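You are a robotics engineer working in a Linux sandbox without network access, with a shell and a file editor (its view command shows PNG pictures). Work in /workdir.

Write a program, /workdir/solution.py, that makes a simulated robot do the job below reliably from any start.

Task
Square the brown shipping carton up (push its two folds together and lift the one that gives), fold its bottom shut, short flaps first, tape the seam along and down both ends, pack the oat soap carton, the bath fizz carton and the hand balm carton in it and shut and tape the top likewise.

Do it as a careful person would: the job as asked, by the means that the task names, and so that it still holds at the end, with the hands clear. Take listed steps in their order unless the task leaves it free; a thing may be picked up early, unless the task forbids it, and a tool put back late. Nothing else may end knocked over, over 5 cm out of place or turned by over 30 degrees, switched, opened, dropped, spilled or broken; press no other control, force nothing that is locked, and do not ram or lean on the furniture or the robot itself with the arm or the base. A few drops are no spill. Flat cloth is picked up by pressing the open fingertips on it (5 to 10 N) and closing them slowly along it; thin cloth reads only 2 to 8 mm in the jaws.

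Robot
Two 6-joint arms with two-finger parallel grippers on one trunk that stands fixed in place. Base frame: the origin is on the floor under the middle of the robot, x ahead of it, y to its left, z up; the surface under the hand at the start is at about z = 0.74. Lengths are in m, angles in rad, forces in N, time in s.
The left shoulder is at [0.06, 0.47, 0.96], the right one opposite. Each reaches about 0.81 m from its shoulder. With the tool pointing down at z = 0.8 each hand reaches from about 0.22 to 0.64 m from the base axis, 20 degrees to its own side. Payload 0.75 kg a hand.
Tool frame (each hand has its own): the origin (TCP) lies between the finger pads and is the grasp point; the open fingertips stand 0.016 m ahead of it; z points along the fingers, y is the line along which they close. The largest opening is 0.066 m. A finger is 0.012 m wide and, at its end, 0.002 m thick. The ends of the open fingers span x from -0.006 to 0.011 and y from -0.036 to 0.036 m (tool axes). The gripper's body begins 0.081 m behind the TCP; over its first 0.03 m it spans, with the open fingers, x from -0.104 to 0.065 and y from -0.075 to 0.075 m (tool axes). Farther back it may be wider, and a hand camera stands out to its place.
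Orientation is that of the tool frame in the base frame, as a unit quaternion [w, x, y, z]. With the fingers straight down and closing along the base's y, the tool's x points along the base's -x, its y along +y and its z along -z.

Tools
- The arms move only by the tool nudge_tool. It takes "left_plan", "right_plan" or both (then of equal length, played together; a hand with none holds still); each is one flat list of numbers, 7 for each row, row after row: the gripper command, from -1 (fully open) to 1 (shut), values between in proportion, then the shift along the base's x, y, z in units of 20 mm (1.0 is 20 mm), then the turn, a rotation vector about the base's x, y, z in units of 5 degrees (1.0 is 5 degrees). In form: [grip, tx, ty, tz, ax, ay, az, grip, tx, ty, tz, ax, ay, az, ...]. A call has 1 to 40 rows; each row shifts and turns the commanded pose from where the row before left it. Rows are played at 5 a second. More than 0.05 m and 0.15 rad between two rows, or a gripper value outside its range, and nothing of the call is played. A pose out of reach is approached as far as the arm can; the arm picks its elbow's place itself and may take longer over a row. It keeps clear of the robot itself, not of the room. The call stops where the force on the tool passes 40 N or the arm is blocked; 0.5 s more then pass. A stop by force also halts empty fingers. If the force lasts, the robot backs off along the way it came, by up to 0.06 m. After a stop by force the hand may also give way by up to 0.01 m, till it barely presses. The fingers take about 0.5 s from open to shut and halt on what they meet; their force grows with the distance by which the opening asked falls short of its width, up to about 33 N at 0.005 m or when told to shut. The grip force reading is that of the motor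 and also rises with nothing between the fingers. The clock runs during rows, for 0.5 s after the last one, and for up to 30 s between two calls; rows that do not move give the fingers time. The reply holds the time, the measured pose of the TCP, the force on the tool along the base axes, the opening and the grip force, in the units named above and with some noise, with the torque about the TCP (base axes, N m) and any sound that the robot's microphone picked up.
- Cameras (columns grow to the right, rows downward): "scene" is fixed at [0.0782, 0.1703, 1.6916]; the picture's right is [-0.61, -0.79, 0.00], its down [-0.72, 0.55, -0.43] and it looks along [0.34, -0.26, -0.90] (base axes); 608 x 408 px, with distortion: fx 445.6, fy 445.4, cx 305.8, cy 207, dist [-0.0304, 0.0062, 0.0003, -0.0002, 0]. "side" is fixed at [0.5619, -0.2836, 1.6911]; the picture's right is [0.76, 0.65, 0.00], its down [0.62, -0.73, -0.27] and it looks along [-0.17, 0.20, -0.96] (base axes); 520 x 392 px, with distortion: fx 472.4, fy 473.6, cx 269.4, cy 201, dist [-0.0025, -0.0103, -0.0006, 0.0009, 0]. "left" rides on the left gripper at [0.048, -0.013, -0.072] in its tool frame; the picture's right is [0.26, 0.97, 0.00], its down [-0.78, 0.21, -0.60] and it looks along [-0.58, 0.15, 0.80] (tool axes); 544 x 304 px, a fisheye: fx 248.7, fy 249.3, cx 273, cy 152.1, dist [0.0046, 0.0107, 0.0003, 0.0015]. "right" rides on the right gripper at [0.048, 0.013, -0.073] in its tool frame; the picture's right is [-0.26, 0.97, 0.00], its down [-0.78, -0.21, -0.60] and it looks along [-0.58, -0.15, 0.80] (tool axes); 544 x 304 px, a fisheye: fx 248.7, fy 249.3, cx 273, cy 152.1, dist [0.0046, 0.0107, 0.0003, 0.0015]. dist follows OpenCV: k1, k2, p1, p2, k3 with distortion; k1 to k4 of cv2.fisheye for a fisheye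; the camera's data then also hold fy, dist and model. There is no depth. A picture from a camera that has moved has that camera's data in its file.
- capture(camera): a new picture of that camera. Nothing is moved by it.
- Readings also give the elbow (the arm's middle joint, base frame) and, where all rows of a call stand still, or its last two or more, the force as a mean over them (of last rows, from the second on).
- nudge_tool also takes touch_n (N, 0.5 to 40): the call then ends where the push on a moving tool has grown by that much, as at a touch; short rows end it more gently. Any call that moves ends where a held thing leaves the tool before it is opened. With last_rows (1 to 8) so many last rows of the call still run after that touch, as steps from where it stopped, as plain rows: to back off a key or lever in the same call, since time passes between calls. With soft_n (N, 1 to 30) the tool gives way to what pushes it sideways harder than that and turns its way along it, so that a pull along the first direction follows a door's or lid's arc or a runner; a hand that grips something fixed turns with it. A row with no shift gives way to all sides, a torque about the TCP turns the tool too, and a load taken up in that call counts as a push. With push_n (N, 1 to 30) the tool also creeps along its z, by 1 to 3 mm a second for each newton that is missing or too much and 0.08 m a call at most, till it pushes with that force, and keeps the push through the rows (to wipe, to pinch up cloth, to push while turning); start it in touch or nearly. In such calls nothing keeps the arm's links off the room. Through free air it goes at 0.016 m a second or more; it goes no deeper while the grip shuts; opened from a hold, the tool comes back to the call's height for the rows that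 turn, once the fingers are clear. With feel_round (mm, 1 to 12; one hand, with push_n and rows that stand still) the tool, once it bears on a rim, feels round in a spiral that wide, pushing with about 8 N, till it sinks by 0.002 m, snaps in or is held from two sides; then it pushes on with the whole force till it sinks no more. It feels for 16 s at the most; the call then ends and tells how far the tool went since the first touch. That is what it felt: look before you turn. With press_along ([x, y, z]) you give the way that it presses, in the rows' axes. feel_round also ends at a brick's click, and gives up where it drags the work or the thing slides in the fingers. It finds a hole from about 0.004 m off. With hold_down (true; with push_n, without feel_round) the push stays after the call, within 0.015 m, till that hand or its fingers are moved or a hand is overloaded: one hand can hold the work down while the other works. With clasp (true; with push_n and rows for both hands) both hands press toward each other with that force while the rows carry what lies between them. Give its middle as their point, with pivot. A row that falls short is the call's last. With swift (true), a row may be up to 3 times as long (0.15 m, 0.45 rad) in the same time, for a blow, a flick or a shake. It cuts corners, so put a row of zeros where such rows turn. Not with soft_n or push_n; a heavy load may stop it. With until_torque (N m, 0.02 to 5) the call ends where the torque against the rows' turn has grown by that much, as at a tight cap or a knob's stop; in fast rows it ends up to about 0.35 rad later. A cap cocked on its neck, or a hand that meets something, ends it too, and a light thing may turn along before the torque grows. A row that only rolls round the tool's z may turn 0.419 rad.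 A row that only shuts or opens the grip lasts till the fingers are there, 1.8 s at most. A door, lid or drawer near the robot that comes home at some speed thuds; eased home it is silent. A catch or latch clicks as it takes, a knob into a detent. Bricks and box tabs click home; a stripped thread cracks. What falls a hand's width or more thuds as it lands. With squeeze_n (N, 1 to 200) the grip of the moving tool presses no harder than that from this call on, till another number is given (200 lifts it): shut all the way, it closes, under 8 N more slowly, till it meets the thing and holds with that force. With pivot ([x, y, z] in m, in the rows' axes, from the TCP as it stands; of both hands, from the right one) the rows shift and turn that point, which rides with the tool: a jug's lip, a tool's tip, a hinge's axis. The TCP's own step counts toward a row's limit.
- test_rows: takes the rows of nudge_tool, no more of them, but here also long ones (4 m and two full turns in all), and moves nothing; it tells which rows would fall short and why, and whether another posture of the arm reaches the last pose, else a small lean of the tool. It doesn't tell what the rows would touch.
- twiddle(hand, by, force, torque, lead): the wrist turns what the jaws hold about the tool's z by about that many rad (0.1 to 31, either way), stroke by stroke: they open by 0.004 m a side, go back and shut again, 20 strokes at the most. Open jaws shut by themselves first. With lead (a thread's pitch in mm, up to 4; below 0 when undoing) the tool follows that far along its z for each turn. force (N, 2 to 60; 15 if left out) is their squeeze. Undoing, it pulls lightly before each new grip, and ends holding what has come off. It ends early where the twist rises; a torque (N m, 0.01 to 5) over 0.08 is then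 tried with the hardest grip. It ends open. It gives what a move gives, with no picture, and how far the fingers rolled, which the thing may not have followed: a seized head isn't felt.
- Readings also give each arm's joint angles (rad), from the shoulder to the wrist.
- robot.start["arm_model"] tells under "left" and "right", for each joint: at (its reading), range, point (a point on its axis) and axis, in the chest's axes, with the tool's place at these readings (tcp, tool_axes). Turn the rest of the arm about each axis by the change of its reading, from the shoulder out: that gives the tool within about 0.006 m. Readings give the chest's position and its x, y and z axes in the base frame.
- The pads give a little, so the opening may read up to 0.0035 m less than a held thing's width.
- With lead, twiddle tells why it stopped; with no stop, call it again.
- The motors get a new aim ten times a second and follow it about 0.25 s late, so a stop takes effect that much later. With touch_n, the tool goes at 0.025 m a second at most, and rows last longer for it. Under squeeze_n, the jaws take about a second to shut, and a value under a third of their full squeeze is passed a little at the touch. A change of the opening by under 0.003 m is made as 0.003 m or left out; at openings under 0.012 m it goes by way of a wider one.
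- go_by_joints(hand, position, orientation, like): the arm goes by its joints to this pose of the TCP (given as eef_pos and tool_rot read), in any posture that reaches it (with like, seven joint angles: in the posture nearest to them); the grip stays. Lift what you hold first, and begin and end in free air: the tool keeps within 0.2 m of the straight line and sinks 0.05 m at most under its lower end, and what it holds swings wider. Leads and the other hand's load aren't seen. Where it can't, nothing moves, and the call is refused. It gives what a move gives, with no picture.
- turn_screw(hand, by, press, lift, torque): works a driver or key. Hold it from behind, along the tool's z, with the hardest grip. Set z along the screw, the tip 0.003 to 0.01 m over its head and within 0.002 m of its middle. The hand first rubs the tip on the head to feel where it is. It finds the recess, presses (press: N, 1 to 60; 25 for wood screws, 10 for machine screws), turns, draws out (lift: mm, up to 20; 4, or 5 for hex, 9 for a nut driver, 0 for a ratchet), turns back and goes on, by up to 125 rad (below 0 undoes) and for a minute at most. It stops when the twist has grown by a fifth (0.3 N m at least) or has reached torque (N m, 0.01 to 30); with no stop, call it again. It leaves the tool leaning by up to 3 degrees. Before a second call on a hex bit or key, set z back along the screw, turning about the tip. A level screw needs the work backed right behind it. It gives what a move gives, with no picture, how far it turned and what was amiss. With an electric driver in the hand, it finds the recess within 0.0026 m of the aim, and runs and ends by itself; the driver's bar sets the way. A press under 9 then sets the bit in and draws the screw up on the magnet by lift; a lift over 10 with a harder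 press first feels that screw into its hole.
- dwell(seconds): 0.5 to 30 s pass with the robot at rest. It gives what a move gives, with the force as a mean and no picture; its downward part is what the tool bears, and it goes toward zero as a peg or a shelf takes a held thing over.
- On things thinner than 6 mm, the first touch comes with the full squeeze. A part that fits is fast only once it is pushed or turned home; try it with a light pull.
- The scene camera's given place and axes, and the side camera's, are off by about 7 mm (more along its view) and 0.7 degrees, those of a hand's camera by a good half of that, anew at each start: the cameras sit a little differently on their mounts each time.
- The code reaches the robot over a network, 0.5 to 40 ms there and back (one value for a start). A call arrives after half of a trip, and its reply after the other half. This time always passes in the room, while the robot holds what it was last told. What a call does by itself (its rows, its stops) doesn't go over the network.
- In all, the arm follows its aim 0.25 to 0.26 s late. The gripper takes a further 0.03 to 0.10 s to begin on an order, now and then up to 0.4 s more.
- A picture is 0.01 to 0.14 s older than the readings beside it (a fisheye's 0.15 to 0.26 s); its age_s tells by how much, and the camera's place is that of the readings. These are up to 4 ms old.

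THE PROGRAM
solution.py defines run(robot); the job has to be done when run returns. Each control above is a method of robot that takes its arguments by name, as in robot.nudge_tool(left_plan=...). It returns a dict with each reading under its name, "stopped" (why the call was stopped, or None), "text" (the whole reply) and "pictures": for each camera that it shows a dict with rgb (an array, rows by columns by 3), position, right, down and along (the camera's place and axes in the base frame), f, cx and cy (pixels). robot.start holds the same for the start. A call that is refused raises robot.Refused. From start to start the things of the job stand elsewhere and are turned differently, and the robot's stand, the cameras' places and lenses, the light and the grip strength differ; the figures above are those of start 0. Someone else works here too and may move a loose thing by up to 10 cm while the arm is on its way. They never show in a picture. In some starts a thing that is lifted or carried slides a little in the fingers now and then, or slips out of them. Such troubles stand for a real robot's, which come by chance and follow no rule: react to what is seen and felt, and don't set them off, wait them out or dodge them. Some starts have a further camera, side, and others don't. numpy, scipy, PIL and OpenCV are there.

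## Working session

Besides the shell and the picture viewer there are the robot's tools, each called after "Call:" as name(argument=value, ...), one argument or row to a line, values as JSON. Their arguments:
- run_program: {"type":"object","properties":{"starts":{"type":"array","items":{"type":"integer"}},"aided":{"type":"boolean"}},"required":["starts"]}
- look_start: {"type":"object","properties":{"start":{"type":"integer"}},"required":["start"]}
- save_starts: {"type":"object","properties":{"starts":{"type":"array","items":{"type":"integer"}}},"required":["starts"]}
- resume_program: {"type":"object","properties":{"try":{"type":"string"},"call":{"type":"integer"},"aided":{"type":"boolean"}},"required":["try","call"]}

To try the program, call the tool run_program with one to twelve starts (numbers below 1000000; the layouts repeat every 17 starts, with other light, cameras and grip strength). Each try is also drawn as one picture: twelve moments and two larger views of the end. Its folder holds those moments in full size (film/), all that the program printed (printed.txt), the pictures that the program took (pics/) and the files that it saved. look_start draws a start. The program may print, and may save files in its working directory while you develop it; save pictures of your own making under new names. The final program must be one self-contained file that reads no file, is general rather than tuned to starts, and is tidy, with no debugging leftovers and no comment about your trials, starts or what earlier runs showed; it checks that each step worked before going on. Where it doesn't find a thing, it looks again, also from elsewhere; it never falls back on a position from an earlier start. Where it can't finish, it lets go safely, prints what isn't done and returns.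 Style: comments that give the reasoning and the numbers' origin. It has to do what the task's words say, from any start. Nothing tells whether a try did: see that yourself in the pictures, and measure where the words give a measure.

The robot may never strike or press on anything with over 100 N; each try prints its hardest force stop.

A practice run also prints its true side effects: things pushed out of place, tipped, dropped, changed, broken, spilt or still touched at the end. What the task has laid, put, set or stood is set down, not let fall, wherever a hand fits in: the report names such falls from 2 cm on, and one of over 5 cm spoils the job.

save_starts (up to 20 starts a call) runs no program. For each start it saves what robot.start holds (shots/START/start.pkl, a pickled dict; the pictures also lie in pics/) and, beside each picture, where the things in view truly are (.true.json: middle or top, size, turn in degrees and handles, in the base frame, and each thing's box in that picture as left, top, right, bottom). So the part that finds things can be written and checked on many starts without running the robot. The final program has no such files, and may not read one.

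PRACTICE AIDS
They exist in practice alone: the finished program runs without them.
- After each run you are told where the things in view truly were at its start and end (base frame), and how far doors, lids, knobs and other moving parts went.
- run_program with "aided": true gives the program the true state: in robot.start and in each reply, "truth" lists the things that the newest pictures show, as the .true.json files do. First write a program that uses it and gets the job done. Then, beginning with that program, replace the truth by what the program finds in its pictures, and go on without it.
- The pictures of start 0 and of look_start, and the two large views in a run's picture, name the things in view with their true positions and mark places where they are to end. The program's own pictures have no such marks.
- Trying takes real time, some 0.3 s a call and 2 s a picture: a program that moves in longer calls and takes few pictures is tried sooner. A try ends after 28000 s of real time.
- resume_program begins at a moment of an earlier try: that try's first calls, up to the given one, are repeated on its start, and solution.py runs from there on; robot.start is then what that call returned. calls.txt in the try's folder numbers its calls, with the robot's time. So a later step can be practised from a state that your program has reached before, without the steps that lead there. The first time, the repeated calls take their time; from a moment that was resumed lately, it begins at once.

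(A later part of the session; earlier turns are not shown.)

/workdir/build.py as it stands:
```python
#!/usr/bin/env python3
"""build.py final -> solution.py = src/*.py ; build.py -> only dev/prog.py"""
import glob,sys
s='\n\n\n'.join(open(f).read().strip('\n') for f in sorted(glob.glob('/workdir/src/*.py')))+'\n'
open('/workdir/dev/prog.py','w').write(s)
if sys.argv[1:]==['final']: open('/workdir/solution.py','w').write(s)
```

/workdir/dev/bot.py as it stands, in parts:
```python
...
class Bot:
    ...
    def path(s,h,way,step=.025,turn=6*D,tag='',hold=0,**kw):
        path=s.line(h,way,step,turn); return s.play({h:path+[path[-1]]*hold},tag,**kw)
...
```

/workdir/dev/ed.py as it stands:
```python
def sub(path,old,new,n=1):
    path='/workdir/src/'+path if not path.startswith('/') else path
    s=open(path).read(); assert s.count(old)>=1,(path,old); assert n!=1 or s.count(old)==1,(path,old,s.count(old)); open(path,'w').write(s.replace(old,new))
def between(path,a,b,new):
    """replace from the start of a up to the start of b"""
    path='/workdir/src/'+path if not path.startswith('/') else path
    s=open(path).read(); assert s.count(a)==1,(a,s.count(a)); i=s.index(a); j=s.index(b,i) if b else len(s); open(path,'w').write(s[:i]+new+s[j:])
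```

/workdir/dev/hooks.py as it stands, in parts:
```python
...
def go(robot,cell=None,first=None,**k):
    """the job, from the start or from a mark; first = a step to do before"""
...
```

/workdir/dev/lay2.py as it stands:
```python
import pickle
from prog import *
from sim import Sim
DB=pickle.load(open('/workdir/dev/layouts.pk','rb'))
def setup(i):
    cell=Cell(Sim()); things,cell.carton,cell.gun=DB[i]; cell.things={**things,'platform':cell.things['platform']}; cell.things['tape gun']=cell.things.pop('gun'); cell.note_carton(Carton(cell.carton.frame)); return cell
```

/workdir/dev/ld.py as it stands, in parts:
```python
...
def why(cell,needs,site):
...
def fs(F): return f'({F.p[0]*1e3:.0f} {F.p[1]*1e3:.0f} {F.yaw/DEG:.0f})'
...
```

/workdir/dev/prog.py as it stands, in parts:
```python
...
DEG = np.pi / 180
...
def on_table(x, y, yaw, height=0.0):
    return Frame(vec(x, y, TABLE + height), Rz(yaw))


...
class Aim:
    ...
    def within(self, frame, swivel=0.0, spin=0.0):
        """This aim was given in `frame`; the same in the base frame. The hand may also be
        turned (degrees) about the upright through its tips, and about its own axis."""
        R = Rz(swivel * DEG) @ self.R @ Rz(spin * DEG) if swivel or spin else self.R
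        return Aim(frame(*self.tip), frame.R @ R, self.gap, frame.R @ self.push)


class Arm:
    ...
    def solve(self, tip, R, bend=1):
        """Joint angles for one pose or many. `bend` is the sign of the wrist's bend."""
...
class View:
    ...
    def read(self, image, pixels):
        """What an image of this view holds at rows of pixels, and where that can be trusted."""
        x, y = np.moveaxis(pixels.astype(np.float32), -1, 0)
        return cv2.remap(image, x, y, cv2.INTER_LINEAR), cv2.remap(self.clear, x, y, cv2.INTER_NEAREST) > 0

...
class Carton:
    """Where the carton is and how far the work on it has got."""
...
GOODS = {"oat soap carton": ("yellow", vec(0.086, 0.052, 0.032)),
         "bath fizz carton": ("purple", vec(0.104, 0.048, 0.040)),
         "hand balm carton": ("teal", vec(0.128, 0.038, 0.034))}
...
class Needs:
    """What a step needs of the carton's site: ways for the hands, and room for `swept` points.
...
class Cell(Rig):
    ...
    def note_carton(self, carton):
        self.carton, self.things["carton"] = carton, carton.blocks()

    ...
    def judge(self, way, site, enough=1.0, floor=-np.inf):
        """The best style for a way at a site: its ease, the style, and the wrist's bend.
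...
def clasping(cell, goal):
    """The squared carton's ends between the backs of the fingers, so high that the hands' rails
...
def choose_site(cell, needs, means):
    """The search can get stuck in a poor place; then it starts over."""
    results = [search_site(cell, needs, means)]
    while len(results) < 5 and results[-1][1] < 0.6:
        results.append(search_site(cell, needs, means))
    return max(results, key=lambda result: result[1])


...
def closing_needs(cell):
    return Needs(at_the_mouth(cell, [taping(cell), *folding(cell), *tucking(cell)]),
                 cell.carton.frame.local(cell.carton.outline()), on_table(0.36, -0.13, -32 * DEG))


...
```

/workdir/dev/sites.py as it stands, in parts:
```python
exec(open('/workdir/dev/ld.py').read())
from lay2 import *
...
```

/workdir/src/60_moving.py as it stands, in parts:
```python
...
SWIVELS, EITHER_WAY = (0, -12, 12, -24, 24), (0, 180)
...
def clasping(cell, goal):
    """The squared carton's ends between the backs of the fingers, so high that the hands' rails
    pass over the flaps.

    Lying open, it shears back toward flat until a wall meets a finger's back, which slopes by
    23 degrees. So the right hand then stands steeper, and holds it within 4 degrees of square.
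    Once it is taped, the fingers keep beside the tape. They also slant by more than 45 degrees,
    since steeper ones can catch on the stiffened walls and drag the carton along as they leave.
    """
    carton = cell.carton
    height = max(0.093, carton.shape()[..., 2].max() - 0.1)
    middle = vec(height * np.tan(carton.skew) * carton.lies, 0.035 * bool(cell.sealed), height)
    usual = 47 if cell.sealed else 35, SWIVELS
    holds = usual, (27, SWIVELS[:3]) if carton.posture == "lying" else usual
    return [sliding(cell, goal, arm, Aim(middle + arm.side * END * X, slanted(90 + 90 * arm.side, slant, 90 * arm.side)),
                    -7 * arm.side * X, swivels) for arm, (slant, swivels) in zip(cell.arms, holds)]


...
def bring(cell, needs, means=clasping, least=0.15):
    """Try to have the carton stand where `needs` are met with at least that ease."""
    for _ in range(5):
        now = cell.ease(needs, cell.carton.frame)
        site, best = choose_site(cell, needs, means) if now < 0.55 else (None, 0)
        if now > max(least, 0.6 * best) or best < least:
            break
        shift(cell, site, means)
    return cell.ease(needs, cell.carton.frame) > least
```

```bash
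cd /workdir && pkill -f sites.py; python3 - <<'E'
import sys; sys.path.insert(0,'/workdir/dev')
from ed import *
sub('60_moving.py','max(0.093,','max(0.096,')
sub('60_moving.py','47 if cell.sealed','46 if cell.sealed')
sub('60_moving.py',"    pass over the flaps.\n","    pass over the flaps and the robot's platform.\n")
E
./build.py; cd dev; python3 sites.py 0 1 2 3 4 5 6 7 8 > /tmp/s1.txt 2>&1 & python3 sites.py 9 10 11 12 13 14 15 16 > /tmp/s2.txt 2>&1; wait;  cat /tmp/s1.txt /tmp/s2.txt | sed 's/1\.00//g; s/  */ /g; s/:.* roll/ roll/'
```

```text
0 roll(361 -92 -85) close>(343 -129 -32) turn>(363 -173 -97) pack>(358 -180 -88) close(358 -180 -88) -1.55 r0.8-stall:-1.6 l1.0q3:-1.0 [best 0.12] 36s
1 roll>(414 -144 -63) close>(364 -145 -36) turn>(381 -165 -78) pack(381 -165 -78) close>(390 -141 -35) 0.98 12s
2 roll>(380 -215 -71) close>(344 -167 -35) turn>(366 -248 -80) 0.71 pack>(301 -291 -95) 0.56 close>(386 -163 -33) 0.67 29s
3 roll>(397 -159 -107) close>(359 -153 -36) turn>(384 -163 -77) pack(384 -163 -77) close>(390 -138 -35) 0.94 10s
4 roll>(417 -165 -83) close>(364 -150 -35) turn>(380 -204 -78) pack>(375 -220 -78) close>(390 -137 -36) 0.92 15s
5 roll(397 -222 -85) close>(344 -167 -36) turn>(355 -193 -84) pack>(342 -256 -86) 0.93 close>(390 -138 -35) 0.94 11s
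6 roll(359 -246 -78) close>(339 -169 -36) turn>(367 -266 -81) pack>(295 -273 -98) 0.92 close>(391 -146 -34) 0.88 11s
7 roll(383 -196 -102) close>(344 -167 -36) turn>(338 -206 -87) pack>(342 -226 -87) close>(390 -138 -35) 0.94 12s
8 roll>(398 -76 -89) close>(354 -135 -34) turn>(370 -166 -95) pack>(357 -183 -90) close>>(390 -141 -35) 0.98 34s
9 roll>(408 -159 -103) close>(364 -150 -35) turn>(457 -192 -87) 0.98 pack>(350 -249 -84) close>(388 -139 -36) 0.91 14s
10 roll(430 -151 -95) close>(361 -149 -36) turn>(390 -157 -75) pack(390 -157 -75) close>(390 -139 -36) 0.94 13s
11 roll(362 -210 -88) 0.65 close>(338 -170 -36) turn>(373 -238 -94) 0.88 pack>(320 -277 -92) 0.71 close>(390 -141 -35) 0.98 18s
12 roll(365 -232 -101) close>(343 -169 -34) turn>(353 -228 -84) pack>(356 -244 -84) close>(390 -138 -35) 0.94 12s
13 roll>(419 -163 -103) close>(364 -150 -35) turn>(342 -214 -87) 0.99 pack>(336 -230 -88) close>(388 -139 -36) 0.91 15s
14 roll>(376 -167 -78) close>(350 -164 -35) turn>(335 -254 -88) pack>(309 -268 -96) 0.94 close>(391 -139 -35) 45s
15 roll>(350 -126 -88) close>(340 -135 -33) turn>(368 -179 -82) pack>(362 -193 -81) close>(361 -160 -41) 0.36 r2.2q6:0.4 r0.7-platf:0.4 l1.7q2:0.4 33s
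16 roll(354 -202 -96) 0.86 close>(341 -167 -36) turn>(335 -219 -89) pack>(338 -234 -88) close>(382 -137 -37) 0.74 11s
```

```bash
cd /workdir/dev && cat > a.py <<'E'
exec(open('/workdir/dev/ld.py').read())
from lay2 import *
for i,a,b in (0,(358,-180,-88),(390,-138,-35)),(0,(358,-180,-88),(370,-145,-35)),(8,(357,-183,-90),(390,-141,-35)),(15,(362,-193,-81),(380,-140,-35)),(15,(362,-193,-81),(361,-160,-41)):
    cell=setup(i); cell.sealed=['bottom up']; A,B=[on_table(x/1e3,y/1e3,t*DEG) for x,y,t in (a,b)]
    cell.note_carton(Carton(A,'upright'))
    for goods in 1,0:
        if not goods: [cell.things.pop(g) for g in GOODS]
        n=Needs(clasping(cell,B),np.zeros((1,3)))
        print(i,why(cell,n,A),[cell.judge(w,A)[1] for w in n.ways],'|',why(cell,closing_needs(cell),B))
    s,e=choose_site(cell,closing_needs(cell),clasping); print('   ',fs(s),e)
E
python3 a.py
```

```text
0 l0.7q6:-5.7 [(0, 0), (-24, 0)] | r0.7-platf:0.9
0 l0.7q6:-5.7 [(0, 0), (-24, 0)] | r0.7-platf:0.9
    (374 -168 -27) 0.2730207883204957
0 l0.7q6:-5.7 [(0, 0), (-12, 0)] | r0.7-platf:0.3
0 l0.7q6:-5.7 [(0, 0), (-12, 0)] | r0.7-platf:0.3
    (374 -168 -27) 0.2730207883204957
8 l0.7q6:-5.7 [(0, 0), (-24, 0)] | r0.7-platf:0.9
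8 l0.7q6:-5.7 [(0, 0), (-24, 0)] | r0.7-platf:0.9
    (377 -147 -41) 0.35079313467251383
15 r1.11-leafl:-1.5 l0.10-platf:0.5 [(12, 180), (-24, 180)] | r0.0-leafl:-1.5 C-leafl:0.1 r4.1-leafl:0.4
15 r1.11-leafl:-1.5 l0.10-platf:0.5 [(12, 180), (-24, 180)] | r0.0-leafl:-1.5 C-leafl:0.1 r4.1-leafl:0.4
    (362 -161 -41) 0.3654399981201211
15 r1.11-leafl:0.5 l0.10-platf:0.5 [(12, 180), (-24, 180)] | r0.7-platf:0.3 r2.2q6:0.4 l1.7q2:0.4
15 r1.11-leafl:0.5 l0.10-platf:0.5 [(12, 180), (-24, 180)] | r0.7-platf:0.3 r2.2q6:0.4 l1.7q2:0.4
    (362 -161 -41) 0.3654399981201211
```

```bash
cd /workdir/dev && cat > a.py <<'E'
exec(open('/workdir/dev/ld.py').read())
from lay2 import *
for i,a,b in (0,(358,-180,-88),(390,-138,-35)),(8,(357,-183,-90),(390,-141,-35)):
    cell=setup(i); cell.sealed=['bottom up']; A,B=[on_table(x/1e3,y/1e3,t*DEG) for x,y,t in (a,b)]
    cell.note_carton(Carton(A,'upright')); w=clasping(cell,B)[0]
    for sw in -36,-30,-24,-12,0,12,24,36:
        for sp in 0,180:
            print(i,sw,sp,why(cell,Needs([replace(w,swivels=(sw,),spins=(sp,))],np.zeros((1,3))),A),end=' | ')
        print()
    aims=[a.within(A,-24,0) for a in w.aims]
    print(np.round([cell.left.solve(a.tip,a.R,1)/DEG for a in aims]))
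E
python3 a.py 2>&1 | head -40
```

```text
0 -36 0 l0.11q5:0.7 | 0 -36 180 l0.11q5:0.7 | 
0 -30 0 l0.11q5:-5.7 | 0 -30 180 l0.7q6:-5.7 | 
0 -24 0 l0.11q6:-5.7 | 0 -24 180 l0.6q6:-5.7 | 
0 -12 0 l0.8q6:-5.7 | 0 -12 180 l0.1q6:-5.7 | 
0 0 0 l0.7q6:-5.7 | 0 0 180 l0.1q6:-5.7 | 
0 12 0 l0.12q6:-5.7 | 0 12 180 l0.5q5:-5.7 | 
0 24 0 l0.6q6:-5.7 | 0 24 180 l0.1q5:-5.7 | 
0 36 0 l0.11-platf:0.5 | 0 36 180 l0.11-platf:0.5 | 
[[  42.   39.   68.   49.   64.    1.]
 [  44.   49.   65.   52.   58.   -4.]
 [  45.   52.   60.   51.   58.   -1.]
 [  45.   52.   60.   51.   58.   -1.]
 [  45.   52.   60.   51.   58.   -1.]
 [  48.   41.   81.   58.   41.   -1.]
 [  52.   34.   94.   67.   25.    0.]
 [  58.   31.  102.   75.   10.    5.]
 [  65.   30.  103.  -76.    5.  170.]
 [  65.   30.  103.  -76.    5.  170.]
 [  65.   30.  103.  -76.    5.  170.]
 [  66.   28.  107.  -95.    5. -170.]
 [  68.   15.  109.  -32.   12.  128.]]
8 -36 0 l0.2q2:0.6 | 8 -36 180 l0.2q2:0.6 | 
8 -30 0 l0.11q5:-5.7 | 8 -30 180 l0.0q6:-5.7 | 
8 -24 0 l0.11q6:-5.7 | 8 -24 180 l0.2q6:-5.7 | 
8 -12 0 l0.8q6:-5.7 | 8 -12 180 l0.1q6:-5.7 | 
8 0 0 l0.7q6:-5.7 | 8 0 180 l0.1q6:-5.7 | 
8 12 0 l0.12q6:-5.7 | 8 12 180 l0.5q5:-5.7 | 
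8 24 0 l0.6q6:-5.7 | 8 24 180 l0.5q5:-5.7 | 
8 36 0 l0.0q4:0.3 | 8 36 180 l0.11-platf:0.5 | 
[[  42.   42.   64.   48.   66.    1.]
 [  44.   52.   61.   51.   61.   -3.]
 [  45.   54.   56.   50.   61.   -0.]
 [  45.   54.   56.   50.   61.   -0.]
 [  45.   54.   56.   50.   61.   -0.]
 [  47.   42.   79.   57.   43.   -1.]
 [  52.   35.   93.   66.   27.    1.]
 [  58.   31.  101.   74.   11.    6.]
 [  65.   30.  103.  -72.    5.  166.]
 [  65.   30.  103.  -72.    5.  166.]
 [  65.   30.  103.  -72.    5.  166.]
```

```bash
cd /workdir && python3 - <<'E'
import sys; sys.path.insert(0,'/workdir/dev')
from ed import *
sub('60_moving.py','usual = 46 if cell.sealed else 35, SWIVELS','usual = (46, (*SWIVELS, -36)) if cell.sealed else (35, SWIVELS)')
E
./build.py; cat > solution.py <<'E'
import sys; sys.path.insert(0,'/workdir/dev')
from hooks import *
def run(robot): go(robot,goods=1,patience=5)
E
cd dev; python3 sites.py 0 1 2 3 4 5 6 7 8 > /tmp/s1.txt 2>&1 & python3 sites.py 9 10 11 12 13 14 15 16 > /tmp/s2.txt 2>&1; wait;  cat /tmp/s1.txt /tmp/s2.txt | sed 's/1\.00//g; s/  */ /g; s/:.* turn/ turn/'
```

```text
0 turn>(363 -173 -97) pack>(358 -180 -88) close>(390 -138 -35) 0.94 15s
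1 turn>(366 -145 -82) pack>(366 -167 -81) close>(392 -136 -35) 0.93 9s
2 turn>(366 -248 -80) 0.71 pack>(301 -291 -95) 0.56 close>(386 -163 -33) 0.67 29s
3 turn>(384 -163 -77) pack(384 -163 -77) close>(390 -138 -35) 0.94 10s
4 turn>(380 -204 -78) pack>(375 -220 -78) close>(390 -137 -36) 0.92 16s
5 turn>(355 -193 -84) pack>(342 -256 -86) 0.93 close>(390 -138 -35) 0.94 11s
6 turn>(367 -266 -81) pack>(295 -273 -98) 0.92 close>(391 -146 -34) 0.88 11s
7 turn>(338 -206 -87) pack>(342 -226 -87) close>(390 -138 -35) 0.94 11s
8 turn>(370 -166 -95) pack>(357 -183 -90) close>(390 -138 -35) 0.94 14s
9 turn>(457 -192 -87) 0.98 pack>(350 -249 -84) close>(388 -139 -36) 0.91 14s
10 turn>(390 -156 -76) pack(390 -156 -76) 0.99 close>(391 -141 -35) 0.95 12s
11 turn>(373 -238 -94) 0.88 pack>(320 -277 -92) 0.71 close>(390 -141 -35) 0.98 17s
12 turn>(353 -228 -84) pack>(356 -244 -84) close>(390 -138 -35) 0.94 12s
13 turn>(342 -214 -87) 0.99 pack>(336 -230 -88) close>(388 -139 -36) 0.91 15s
14 turn>(335 -254 -88) pack>(309 -268 -96) 0.94 close>(391 -139 -35) 44s
15 turn>(368 -179 -82) pack>(362 -193 -81) close>(361 -160 -41) 0.36 r2.2q6:0.4 r0.7-platf:0.4 l1.7q2:0.4 32s
16 turn>(335 -219 -89) pack>(338 -234 -88) close>(382 -137 -37) 0.74 10s
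```

```bash
cd /workdir && python3 - <<'E'
import sys; sys.path.insert(0,'/workdir/dev')
from ed import *
sub('60_moving.py','''    for _ in range(5):
        now =''','''    for share in 0.6, 0.5, 0.3, 0, 0:  # a shift lands some 5 mm and 3 degrees off, so the demands sink
        now =''')
sub('60_moving.py','max(least, 0.6 * best)','max(least, share * best)')
E
./build.py
```

```text
(no output)
```

Call:
run_program(
  starts=[102,103,104,105,106,109,110,111,112,115,116,117],
  aided=true,
)

```text
start 102: the program ran to its end; ended at 1249 s after 856 calls; force stops 0; side effects: none; picture: runs/083_start102/film.png
truly, at the start (base frame, m): brown shipping carton middle [0.375, -0.056, 0.742], turned -86.0 degrees; oat soap carton middle [0.446, 0.166, 0.764], turned 67.0 degrees; brown shipping carton inside top [0.331, -0.059, 0.818], turned -86.0 degrees; bath fizz carton middle [0.377, 0.212, 0.768], turned 67.0 degrees; hand balm carton middle [0.302, 0.239, 0.765], turned 67.0 degrees; brown shipping carton back wall middle [0.386, -0.206, 0.751], turned to 178.0 degrees (shut 90.0, open 0.0); brown shipping carton back top flap middle [0.474, -0.2, 0.751], turned to 0.0 degrees (shut 90.0, open 0.0); brown shipping carton back bottom flap middle [0.297, -0.212, 0.751], turned to 0.0 degrees (shut 90.0, open 0.0); brown shipping carton left wall middle [0.373, -0.021, 0.748], turned to 2.0 degrees (shut 90.0, open 0.0); brown shipping carton front top flap middle [0.464, -0.05, 0.742], turned to 0.0 degrees (shut 90.0, open 0.0); brown shipping carton front bottom flap middle [0.287, -0.063, 0.742], turned to 0.0 degrees (shut 90.0, open 0.0); brown shipping carton left top flap middle [0.458, -0.015, 0.748], turned to 0.0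 degrees (shut 90.0, open 0.0); brown shipping carton left bottom flap middle [0.288, -0.027, 0.748], turned to 0.0 degrees (shut 90.0, open 0.0); green work board middle [0.377, 0.207, 0.744], turned 67.0 degrees; carton leaflet middle [0.718, -0.101, 0.873], turned -80.0 degrees; red tape gun middle [0.462, -0.483, 0.769], turned 1.0 degrees
truly, at the end (base frame, m): brown shipping carton middle [0.438, -0.083, 0.792], turned -37.0 degrees; oat soap carton middle [0.387, -0.106, 0.762], turned -126.0 degrees; brown shipping carton inside top [0.392, -0.145, 0.748], turned -37.0 degrees; bath fizz carton middle [0.425, -0.149, 0.766], turned 54.0 degrees; hand balm carton middle [0.393, -0.137, 0.799], turned 54.0 degrees; red tape gun middle [0.467, -0.47, 0.769], turned 7.0 degrees; brown shipping carton back top flap middle [0.371, -0.178, 0.843], turned to 90.4 degrees (shut 90.0, open 0.0); brown shipping carton back wall middle [0.349, -0.208, 0.792], turned to 91.3 degrees (shut 90.0, open 0.0); brown shipping carton right top flap middle [0.452, -0.19, 0.838], turned to 91.5 degrees (shut 90.0, open 0.0); green work board middle [0.377, 0.207, 0.744], turned 67.0 degrees; brown shipping carton right wall middle [0.483, -0.212, 0.792], turned to 88.7 degrees (shut 90.0, open 0.0); brown shipping carton left top flap middle [0.334, -0.101, 0.838], turned to 92.3 degrees (shut 90.0, open 0.0); brown shipping carton front top flap middle [0.415, -0.114, 0.843], turned to 90.4 degrees (shut 90.0, open 0.0); brown shipping carton back bottom flap middle [0.371, -0.178, 0.742], turned to 90.0 degrees (shut 90.0, open 0.0)
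truly, parts that move: brown shipping carton back wall turns from 90 (shut) to 0 (open) degrees: 178 at the start, 45 to 178 on the way, 91.3 at the end; brown shipping carton back top flap turns from 90 (shut) to 0 (open) degrees: 0 at the start, -1.4 to 90.5 on the way, 90.4 at the end; brown shipping carton back bottom flap turns from 90 (shut) to 0 (open) degrees: 0 at the start, 0 to 90.4 on the way, 90 at the end; brown shipping carton left wall turns from 90 (shut) to 0 (open) degrees: 2 at the start, 2 to 135 on the way, 88.7 at the end; brown shipping carton front top flap turns from 90 (shut) to 0 (open) degrees: 0 at the start, 0 to 90.4 on the way, 90.4 at the end; brown shipping carton front bottom flap turns from 90 (shut) to 0 (open) degrees: 0 at the start, 0 to 90.5 on the way, 90 at the end; brown shipping carton left top flap turns from 90 (shut) to 0 (open) degrees: 0 at the start, -0.4 to 157.7 on the way, 92.3 at the end; brown shipping carton left bottom flap turns from 90 (shut) to 0 (open) degrees: 0 at the start, 0 to 160.3 on the way, 89.7 at the end
[#856 t1249] The carton is packed and taped shut.
calls 856 t 1249 wall 1529

start 103: the program ran to its end; ended at 1499 s after 1043 calls; force stops 0; side effects: none; picture: runs/083_start103/film.png
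truly, at the start (base frame, m): brown shipping carton middle [0.395, -0.142, 0.742], turned -52.0 degrees; oat soap carton middle [0.567, 0.205, 0.764], turned 145.0 degrees; brown shipping carton inside top [0.36, -0.17, 0.818], turned -52.0 degrees; bath fizz carton middle [0.507, 0.147, 0.768], turned 145.0 degrees; hand balm carton middle [0.465, 0.079, 0.765], turned 145.0 degrees; brown shipping carton left top flap middle [0.44, -0.062, 0.748], turned to 0.0 degrees (shut 90.0, open 0.0); green work board middle [0.512, 0.145, 0.744], turned 145.0 degrees; brown shipping carton left bottom flap middle [0.306, -0.167, 0.748], turned to 0.0 degrees (shut 90.0, open 0.0); brown shipping carton left wall middle [0.373, -0.115, 0.748], turned to 2.0 degrees (shut 90.0, open 0.0); brown shipping carton front bottom flap middle [0.325, -0.197, 0.742], turned to 0.0 degrees (shut 90.0, open 0.0); brown shipping carton front top flap middle [0.465, -0.088, 0.742], turned to 0.0 degrees (shut 90.0, open 0.0); brown shipping carton back bottom flap middle [0.417, -0.315, 0.751], turned to 0.0 degrees (shut 90.0, open 0.0); brown shipping carton back wall middle [0.487, -0.26, 0.751], turned to 178.0 degrees (shut 90.0, open 0.0); brown shipping carton right bottom flap middle [0.442, -0.34, 0.744], turned to -0.0 degrees (shut 90.0, open 0.0); brown shipping carton right wall middle [0.509, -0.288, 0.744], turned to 2.0 degrees (shut 90.0, open 0.0); brown shipping carton back top flap middle [0.557, -0.206, 0.751], turned to 0.0 degrees (shut 90.0, open 0.0)
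truly, at the end (base frame, m): brown shipping carton middle [0.432, -0.083, 0.792], turned -36.0 degrees; oat soap carton middle [0.377, -0.106, 0.763], turned -125.0 degrees; brown shipping carton inside top [0.386, -0.145, 0.748], turned -36.0 degrees; bath fizz carton middle [0.419, -0.147, 0.766], turned -126.0 degrees; hand balm carton middle [0.383, -0.138, 0.799], turned -126.0 degrees; brown shipping carton back top flap middle [0.365, -0.177, 0.843], turned to 90.4 degrees (shut 90.0, open 0.0); brown shipping carton back wall middle [0.342, -0.208, 0.792], turned to 90.6 degrees (shut 90.0, open 0.0); brown shipping carton right top flap middle [0.446, -0.189, 0.837], turned to 93.0 degrees (shut 90.0, open 0.0); brown shipping carton right wall middle [0.477, -0.211, 0.792], turned to 89.4 degrees (shut 90.0, open 0.0); red tape gun middle [0.512, -0.613, 0.769], turned 5.0 degrees; brown shipping carton left top flap middle [0.328, -0.101, 0.837], turned to 93.8 degrees (shut 90.0, open 0.0); brown shipping carton front top flap middle [0.409, -0.114, 0.843], turned to 90.5 degrees (shut 90.0, open 0.0); brown shipping carton back bottom flap middle [0.365, -0.177, 0.742], turned to 90.0 degrees (shut 90.0, open 0.0)
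truly, parts that move: brown shipping carton left top flap turns from 90 (shut) to 0 (open) degrees: 0 at the start, -0.5 to 158.2 on the way, 93.8 at the end; brown shipping carton left bottom flap turns from 90 (shut) to 0 (open) degrees: 0 at the start, 0 to 159.3 on the way, 89.7 at the end; brown shipping carton left wall turns from 90 (shut) to 0 (open) degrees: 2 at the start, 2 to 135 on the way, 89.4 at the end; brown shipping carton front bottom flap turns from 90 (shut) to 0 (open) degrees: 0 at the start, 0 to 90.8 on the way, 90 at the end; brown shipping carton front top flap turns from 90 (shut) to 0 (open) degrees: 0 at the start, -0.4 to 90.6 on the way, 90.5 at the end; brown shipping carton back bottom flap turns from 90 (shut) to 0 (open) degrees: 0 at the start, 0 to 90.7 on the way, 90 at the end; brown shipping carton back wall turns from 90 (shut) to 0 (open) degrees: 178 at the start, 45 to 178 on the way, 90.6 at the end; brown shipping carton right bottom flap turns from 90 (shut) to 0 (open) degrees: -0 at the start, -0 to 158.2 on the way, 89.7 at the end
[#827 t1165] Trouble while closing its top: something holds the left hand back
[#849 t1192] Trouble while closing its top: cannot find the carton
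[#892 t1259] Trouble while closing its top: something holds the left hand back
[#1043 t1499] The carton is packed and taped shut.
calls 1043 t 1499 wall 1773

start 104: the program ran to its end; ended at 921 s after 641 calls; force stops 0; side effects: ct soap is still touched; picture: runs/083_start104/film.png
truly, at the start (base frame, m): brown shipping carton middle [0.308, -0.238, 0.742], turned -69.0 degrees; oat soap carton middle [0.34, 0.063, 0.764], turned -76.0 degrees; brown shipping carton inside top [0.267, -0.254, 0.818], turned -69.0 degrees; bath fizz carton middle [0.423, 0.068, 0.768], turned -76.0 degrees; hand balm carton middle [0.499, 0.093, 0.765], turned -76.0 degrees; brown shipping carton back top flap middle [0.444, -0.347, 0.751], turned to 0.0 degrees (shut 90.0, open 0.0); brown shipping carton back wall middle [0.361, -0.378, 0.751], turned to 178.0 degrees (shut 90.0, open 0.0); brown shipping carton back bottom flap middle [0.278, -0.41, 0.751], turned to 0.0 degrees (shut 90.0, open 0.0); brown shipping carton front top flap middle [0.392, -0.207, 0.742], turned to 0.0 degrees (shut 90.0, open 0.0); carton leaflet middle [0.664, -0.302, 0.873], turned -95.0 degrees; brown shipping carton left top flap middle [0.376, -0.175, 0.748], turned to 0.0 degrees (shut 90.0, open 0.0); brown shipping carton left wall middle [0.296, -0.205, 0.748], turned to 2.0 degrees (shut 90.0, open 0.0); brown shipping carton front bottom flap middle [0.225, -0.269, 0.742], turned to 0.0 degrees (shut 90.0, open 0.0); brown shipping carton left bottom flap middle [0.217, -0.235, 0.748], turned to 0.0 degrees (shut 90.0, open 0.0); red tape gun middle [0.328, -0.621, 0.769], turned 7.0 degrees
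truly, at the end (base frame, m): brown shipping carton middle [0.378, -0.302, 0.792], turned -98.0 degrees; oat soap carton middle [0.361, 0.032, 0.826], turned -77.0 degrees; brown shipping carton inside top [0.302, -0.291, 0.748], turned -98.0 degrees; bath fizz carton middle [0.426, 0.069, 0.768], turned -75.0 degrees; hand balm carton middle [0.499, 0.093, 0.765], turned -76.0 degrees; green work board middle [0.42, 0.073, 0.744], turned -76.0 degrees; brown shipping carton front top flap middle [0.378, -0.302, 0.881], turned to 0.6 degrees (shut 90.0, open 0.0); brown shipping carton right top flap middle [0.287, -0.405, 0.877], turned to 0.0 degrees (shut 90.0, open 0.0); brown shipping carton left top flap middle [0.317, -0.183, 0.877], turned to -0.0 degrees (shut 90.0, open 0.0); brown shipping carton left wall middle [0.317, -0.183, 0.792], turned to 88.0 degrees (shut 90.0, open 0.0); brown shipping carton back top flap middle [0.226, -0.286, 0.881], turned to 0.9 degrees (shut 90.0, open 0.0); brown shipping carton right wall middle [0.287, -0.405, 0.792], turned to 88.0 degrees (shut 90.0, open 0.0); brown shipping carton left bottom flap middle [0.313, -0.221, 0.746], turned to 90.0 degrees (shut 90.0, open 0.0); carton leaflet middle [0.664, -0.302, 0.873], turned -95.0 degrees; brown shipping carton front bottom flap middle [0.34, -0.297, 0.742], turned to 90.2 degrees (shut 90.0, open 0.0); brown shipping carton right bottom flap middle [0.291, -0.367, 0.746], turned to 90.0 degrees (shut 90.0, open 0.0)
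truly, parts that move: brown shipping carton back top flap turns from 90 (shut) to 0 (open) degrees: 0 at the start, -0.1 to 7.5 on the way, 0.9 at the end; brown shipping carton back wall turns from 90 (shut) to 0 (open) degrees: 178 at the start, 45 to 178 on the way, 92 at the end; brown shipping carton back bottom flap turns from 90 (shut) to 0 (open) degrees: 0 at the start, 0 to 90.4 on the way, 90.3 at the end; brown shipping carton front top flap turns from 90 (shut) to 0 (open) degrees: 0 at the start, -2.1 to 5.6 on the way, 0.6 at the end; brown shipping carton left top flap turns from 90 (shut) to 0 (open) degrees: 0 at the start, 0 to 0 on the way, -0 at the end; brown shipping carton left wall turns from 90 (shut) to 0 (open) degrees: 2 at the start, 2 to 135 on the way, 88 at the end; brown shipping carton front bottom flap turns from 90 (shut) to 0 (open) degrees: 0 at the start, 0 to 90.4 on the way, 90.2 at the end; brown shipping carton left bottom flap turns from 90 (shut) to 0 (open) degrees: 0 at the start, 0 to 158.9 on the way, 90 at the end
[#458 t690] Trouble while packing the oat soap carton: the oat soap carton was not where it had been seen
[#493 t732] Trouble while packing the oat soap carton: the hands have no room there
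[#521 t766] Trouble while packing the oat soap carton: the hands have no room there
[#555 t815] Trouble while packing the oat soap carton: the hands have no room there
[#594 t863] Trouble while packing the oat soap carton: the hands have no room there
[#640 t921] Trouble while packing the oat soap carton: the hands have no room there
stopped at 641
calls 641 t 921 wall 1099

start 105: the program ran to its end; ended at 1313 s after 894 calls; force stops 0; side effects: none; picture: runs/083_start105/film.png
truly, at the start (base frame, m): brown shipping carton middle [0.438, -0.175, 0.742], turned -111.0 degrees; oat soap carton middle [0.606, 0.169, 0.764], turned 93.0 degrees; brown shipping carton inside top [0.396, -0.159, 0.818], turned -111.0 degrees; bath fizz carton middle [0.524, 0.18, 0.768], turned 93.0 degrees; hand balm carton middle [0.444, 0.17, 0.765], turned 93.0 degrees; brown shipping carton front bottom flap middle [0.355, -0.142, 0.742], turned to 0.0 degrees (shut 90.0, open 0.0); brown shipping carton left bottom flap middle [0.372, -0.111, 0.748], turned to 0.0 degrees (shut 90.0, open 0.0); brown shipping carton left wall middle [0.451, -0.142, 0.748], turned to 2.0 degrees (shut 90.0, open 0.0); brown shipping carton back bottom flap middle [0.3, -0.282, 0.751], turned to 0.0 degrees (shut 90.0, open 0.0); brown shipping carton back wall middle [0.383, -0.314, 0.751], turned to 178.0 degrees (shut 90.0, open 0.0); brown shipping carton left top flap middle [0.53, -0.173, 0.748], turned to 0.0 degrees (shut 90.0, open 0.0); brown shipping carton front top flap middle [0.52, -0.207, 0.742], turned to 0.0 degrees (shut 90.0, open 0.0); brown shipping carton back top flap middle [0.466, -0.347, 0.751], turned to 0.0 degrees (shut 90.0,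 open 0.0); carton leaflet middle [0.715, -0.208, 0.873], turned -79.0 degrees; green work board middle [0.526, 0.175, 0.744], turned 93.0 degrees
truly, at the end (base frame, m): brown shipping carton middle [0.439, -0.082, 0.792], turned -37.0 degrees; oat soap carton middle [0.388, -0.107, 0.762], turned -127.0 degrees; brown shipping carton inside top [0.393, -0.143, 0.748], turned -37.0 degrees; bath fizz carton middle [0.426, -0.145, 0.766], turned 53.0 degrees; hand balm carton middle [0.391, -0.135, 0.799], turned 54.0 degrees; brown shipping carton back top flap middle [0.371, -0.175, 0.843], turned to 90.4 degrees (shut 90.0, open 0.0); brown shipping carton back wall middle [0.348, -0.206, 0.792], turned to 90.8 degrees (shut 90.0, open 0.0); brown shipping carton left top flap middle [0.335, -0.099, 0.837], turned to 93.2 degrees (shut 90.0, open 0.0); brown shipping carton front top flap middle [0.416, -0.112, 0.843], turned to 90.5 degrees (shut 90.0, open 0.0); brown shipping carton back bottom flap middle [0.371, -0.175, 0.742], turned to 90.0 degrees (shut 90.0, open 0.0); red tape gun middle [0.592, -0.598, 0.769], turned 8.0 degrees
truly, parts that move: brown shipping carton front bottom flap turns from 90 (shut) to 0 (open) degrees: 0 at the start, 0 to 90.8 on the way, 90 at the end; brown shipping carton left bottom flap turns from 90 (shut) to 0 (open) degrees: 0 at the start, 0 to 159.4 on the way, 89.7 at the end; brown shipping carton left wall turns from 90 (shut) to 0 (open) degrees: 2 at the start, 2 to 135 on the way, 89.2 at the end; brown shipping carton back bottom flap turns from 90 (shut) to 0 (open) degrees: 0 at the start, 0 to 90.6 on the way, 90 at the end; brown shipping carton back wall turns from 90 (shut) to 0 (open) degrees: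 178 at the start, 45 to 178 on the way, 90.8 at the end; brown shipping carton left top flap turns from 90 (shut) to 0 (open) degrees: 0 at the start, -0.2 to 156.7 on the way, 93.2 at the end; brown shipping carton front top flap turns from 90 (shut) to 0 (open) degrees: 0 at the start, 0 to 90.5 on the way, 90.5 at the end; brown shipping carton back top flap turns from 90 (shut) to 0 (open) degrees: 0 at the start, -3.8 to 90.5 on the way, 90.4 at the end
[#894 t1313] The carton is packed and taped shut.
calls 894 t 1313 wall 1570

start 106: the program ran to its end; ended at 559 s after 434 calls; force stops 0; side effects: none; picture: runs/083_start106/film.png
truly, at the start (base frame, m): oat soap carton middle [0.487, 0.091, 0.764], turned 71.0 degrees; brown shipping carton inside top [0.448, -0.212, 0.818], turned -84.0 degrees; bath fizz carton middle [0.414, 0.132, 0.768], turned 71.0 degrees; hand balm carton middle [0.337, 0.153, 0.765], turned 71.0 degrees; green work board middle [0.414, 0.127, 0.744], turned 71.0 degrees; brown shipping carton front bottom flap middle [0.404, -0.216, 0.742], turned to 0.0 degrees (shut 90.0, open 0.0); brown shipping carton left bottom flap middle [0.404, -0.181, 0.748], turned to 0.0 degrees (shut 90.0, open 0.0); brown shipping carton back bottom flap middle [0.418, -0.365, 0.751], turned to 0.0 degrees (shut 90.0, open 0.0); brown shipping carton left wall middle [0.489, -0.172, 0.748], turned to 2.0 degrees (shut 90.0, open 0.0); brown shipping carton back wall middle [0.507, -0.357, 0.751], turned to 178.0 degrees (shut 90.0, open 0.0); brown shipping carton left top flap middle [0.573, -0.164, 0.748], turned to 0.0 degrees (shut 90.0, open 0.0); brown shipping carton front top flap middle [0.581, -0.199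, 0.742], turned to 0.0 degrees (shut 90.0, open 0.0); brown shipping carton back top flap middle [0.595, -0.348, 0.751], turned to 0.0 degrees (shut 90.0, open 0.0); red tape gun middle [0.423, -0.605, 0.769], turned 6.0 degrees; carton leaflet middle [0.788, -0.253, 0.873], turned -94.0 degrees
truly, at the end (base frame, m): brown shipping carton middle [0.335, -0.214, 0.866], turned -35.0 degrees; oat soap carton middle [0.487, 0.091, 0.764], turned 71.0 degrees; brown shipping carton inside top [0.379, -0.152, 0.911], turned -35.0 degrees; bath fizz carton middle [0.414, 0.132, 0.768], turned 71.0 degrees; hand balm carton middle [0.337, 0.153, 0.765], turned 71.0 degrees; brown shipping carton back bottom flap middle [0.403, -0.111, 0.94], turned to 53.2 degrees (shut 90.0, open 0.0); brown shipping carton back wall middle [0.42, -0.086, 0.866], turned to 88.5 degrees (shut 90.0, open 0.0); brown shipping carton left bottom flap middle [0.318, -0.107, 0.913], turned to 90.3 degrees (shut 90.0, open 0.0); brown shipping carton left wall middle [0.286, -0.086, 0.866], turned to 91.5 degrees (shut 90.0, open 0.0); brown shipping carton back top flap middle [0.42, -0.087, 0.778], turned to 0.1 degrees (shut 90.0, open 0.0); brown shipping carton right bottom flap middle [0.437, -0.194, 0.911], turned to 92.9 degrees (shut 90.0, open 0.0); brown shipping carton front bottom flap middle [0.353, -0.189, 0.94], turned to 53.3 degrees (shut 90.0, open 0.0); green work board middle [0.414, 0.127, 0.744], turned 71.0 degrees; red tape gun middle [0.433, -0.651, 0.789], turned 92.0 degrees; brown shipping carton left top flap middle [0.286, -0.086, 0.782], turned to -0.0 degrees (shut 90.0, open 0.0); brown shipping carton right wall middle [0.469, -0.215, 0.866], turned to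 91.5 degrees (shut 90.0, open 0.0)
truly, parts that move: brown shipping carton front bottom flap turns from 90 (shut) to 0 (open) degrees: 0 at the start, 0 to 90.4 on the way, 53.3 at the end; brown shipping carton left bottom flap turns from 90 (shut) to 0 (open) degrees: 0 at the start, 0 to 156.9 on the way, 90.3 at the end; brown shipping carton back bottom flap turns from 90 (shut) to 0 (open) degrees: 0 at the start, 0 to 90.4 on the way, 53.2 at the end; brown shipping carton left wall turns from 90 (shut) to 0 (open) degrees: 2 at the start, 2 to 135 on the way, 91.5 at the end; brown shipping carton back wall turns from 90 (shut) to 0 (open) degrees: 178 at the start, 45 to 178 on the way, 88.5 at the end; brown shipping carton left top flap turns from 90 (shut) to 0 (open) degrees: 0 at the start, 0 to 0 on the way, -0 at the end; brown shipping carton front top flap turns from 90 (shut) to 0 (open) degrees: 0 at the start, 0 to 2.3 on the way, 1.5 at the end; brown shipping carton back top flap turns from 90 (shut) to 0 (open) degrees: 0 at the start, -1 to 2.2 on the way, 0.1 at the end
[#255 t362] Trouble while closing its bottom: the tape gun slipped out of the right hand
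[#276 t389] Trouble while closing its bottom: cannot find the carton
[#314 t435] Trouble while closing its bottom: cannot find the tape gun
[#353 t476] Trouble while closing its bottom: cannot find the tape gun
[#392 t516] Trouble while closing its bottom: cannot find the tape gun
[#432 t559] Trouble while closing its bottom: cannot find the tape gun
stopped at 433
calls 433 t 559 wall 670

start 109: the program ran to its end; ended at 1224 s after 859 calls; force stops 0; side effects: none; picture: runs/083_start109/film.png
truly, at the start (base frame, m): brown shipping carton middle [0.453, -0.164, 0.742], turned -102.0 degrees; oat soap carton middle [0.479, 0.094, 0.764], turned 75.0 degrees; brown shipping carton inside top [0.409, -0.155, 0.818], turned -102.0 degrees; bath fizz carton middle [0.404, 0.13, 0.768], turned 75.0 degrees; hand balm carton middle [0.325, 0.146, 0.765], turned 75.0 degrees; brown shipping carton back wall middle [0.422, -0.31, 0.751], turned to 178.0 degrees (shut 90.0, open 0.0); brown shipping carton back top flap middle [0.508, -0.329, 0.751], turned to 0.0 degrees (shut 90.0, open 0.0); green work board middle [0.404, 0.125, 0.744], turned 75.0 degrees; brown shipping carton back bottom flap middle [0.335, -0.292, 0.751], turned to 0.0 degrees (shut 90.0, open 0.0); brown shipping carton front top flap middle [0.54, -0.183, 0.742], turned to 0.0 degrees (shut 90.0, open 0.0); brown shipping carton left wall middle [0.46, -0.13, 0.748], turned to 2.0 degrees (shut 90.0, open 0.0); carton leaflet middle [0.69, -0.206, 0.873], turned -92.0 degrees; brown shipping carton front bottom flap middle [0.366, -0.145, 0.742], turned to 0.0 degrees (shut 90.0, open 0.0); brown shipping carton left top flap middle [0.543, -0.147, 0.748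], turned to 0.0 degrees (shut 90.0, open 0.0); brown shipping carton left bottom flap middle [0.377, -0.112, 0.748], turned to 0.0 degrees (shut 90.0, open 0.0); red tape gun middle [0.451, -0.612, 0.769], turned 11.0 degrees
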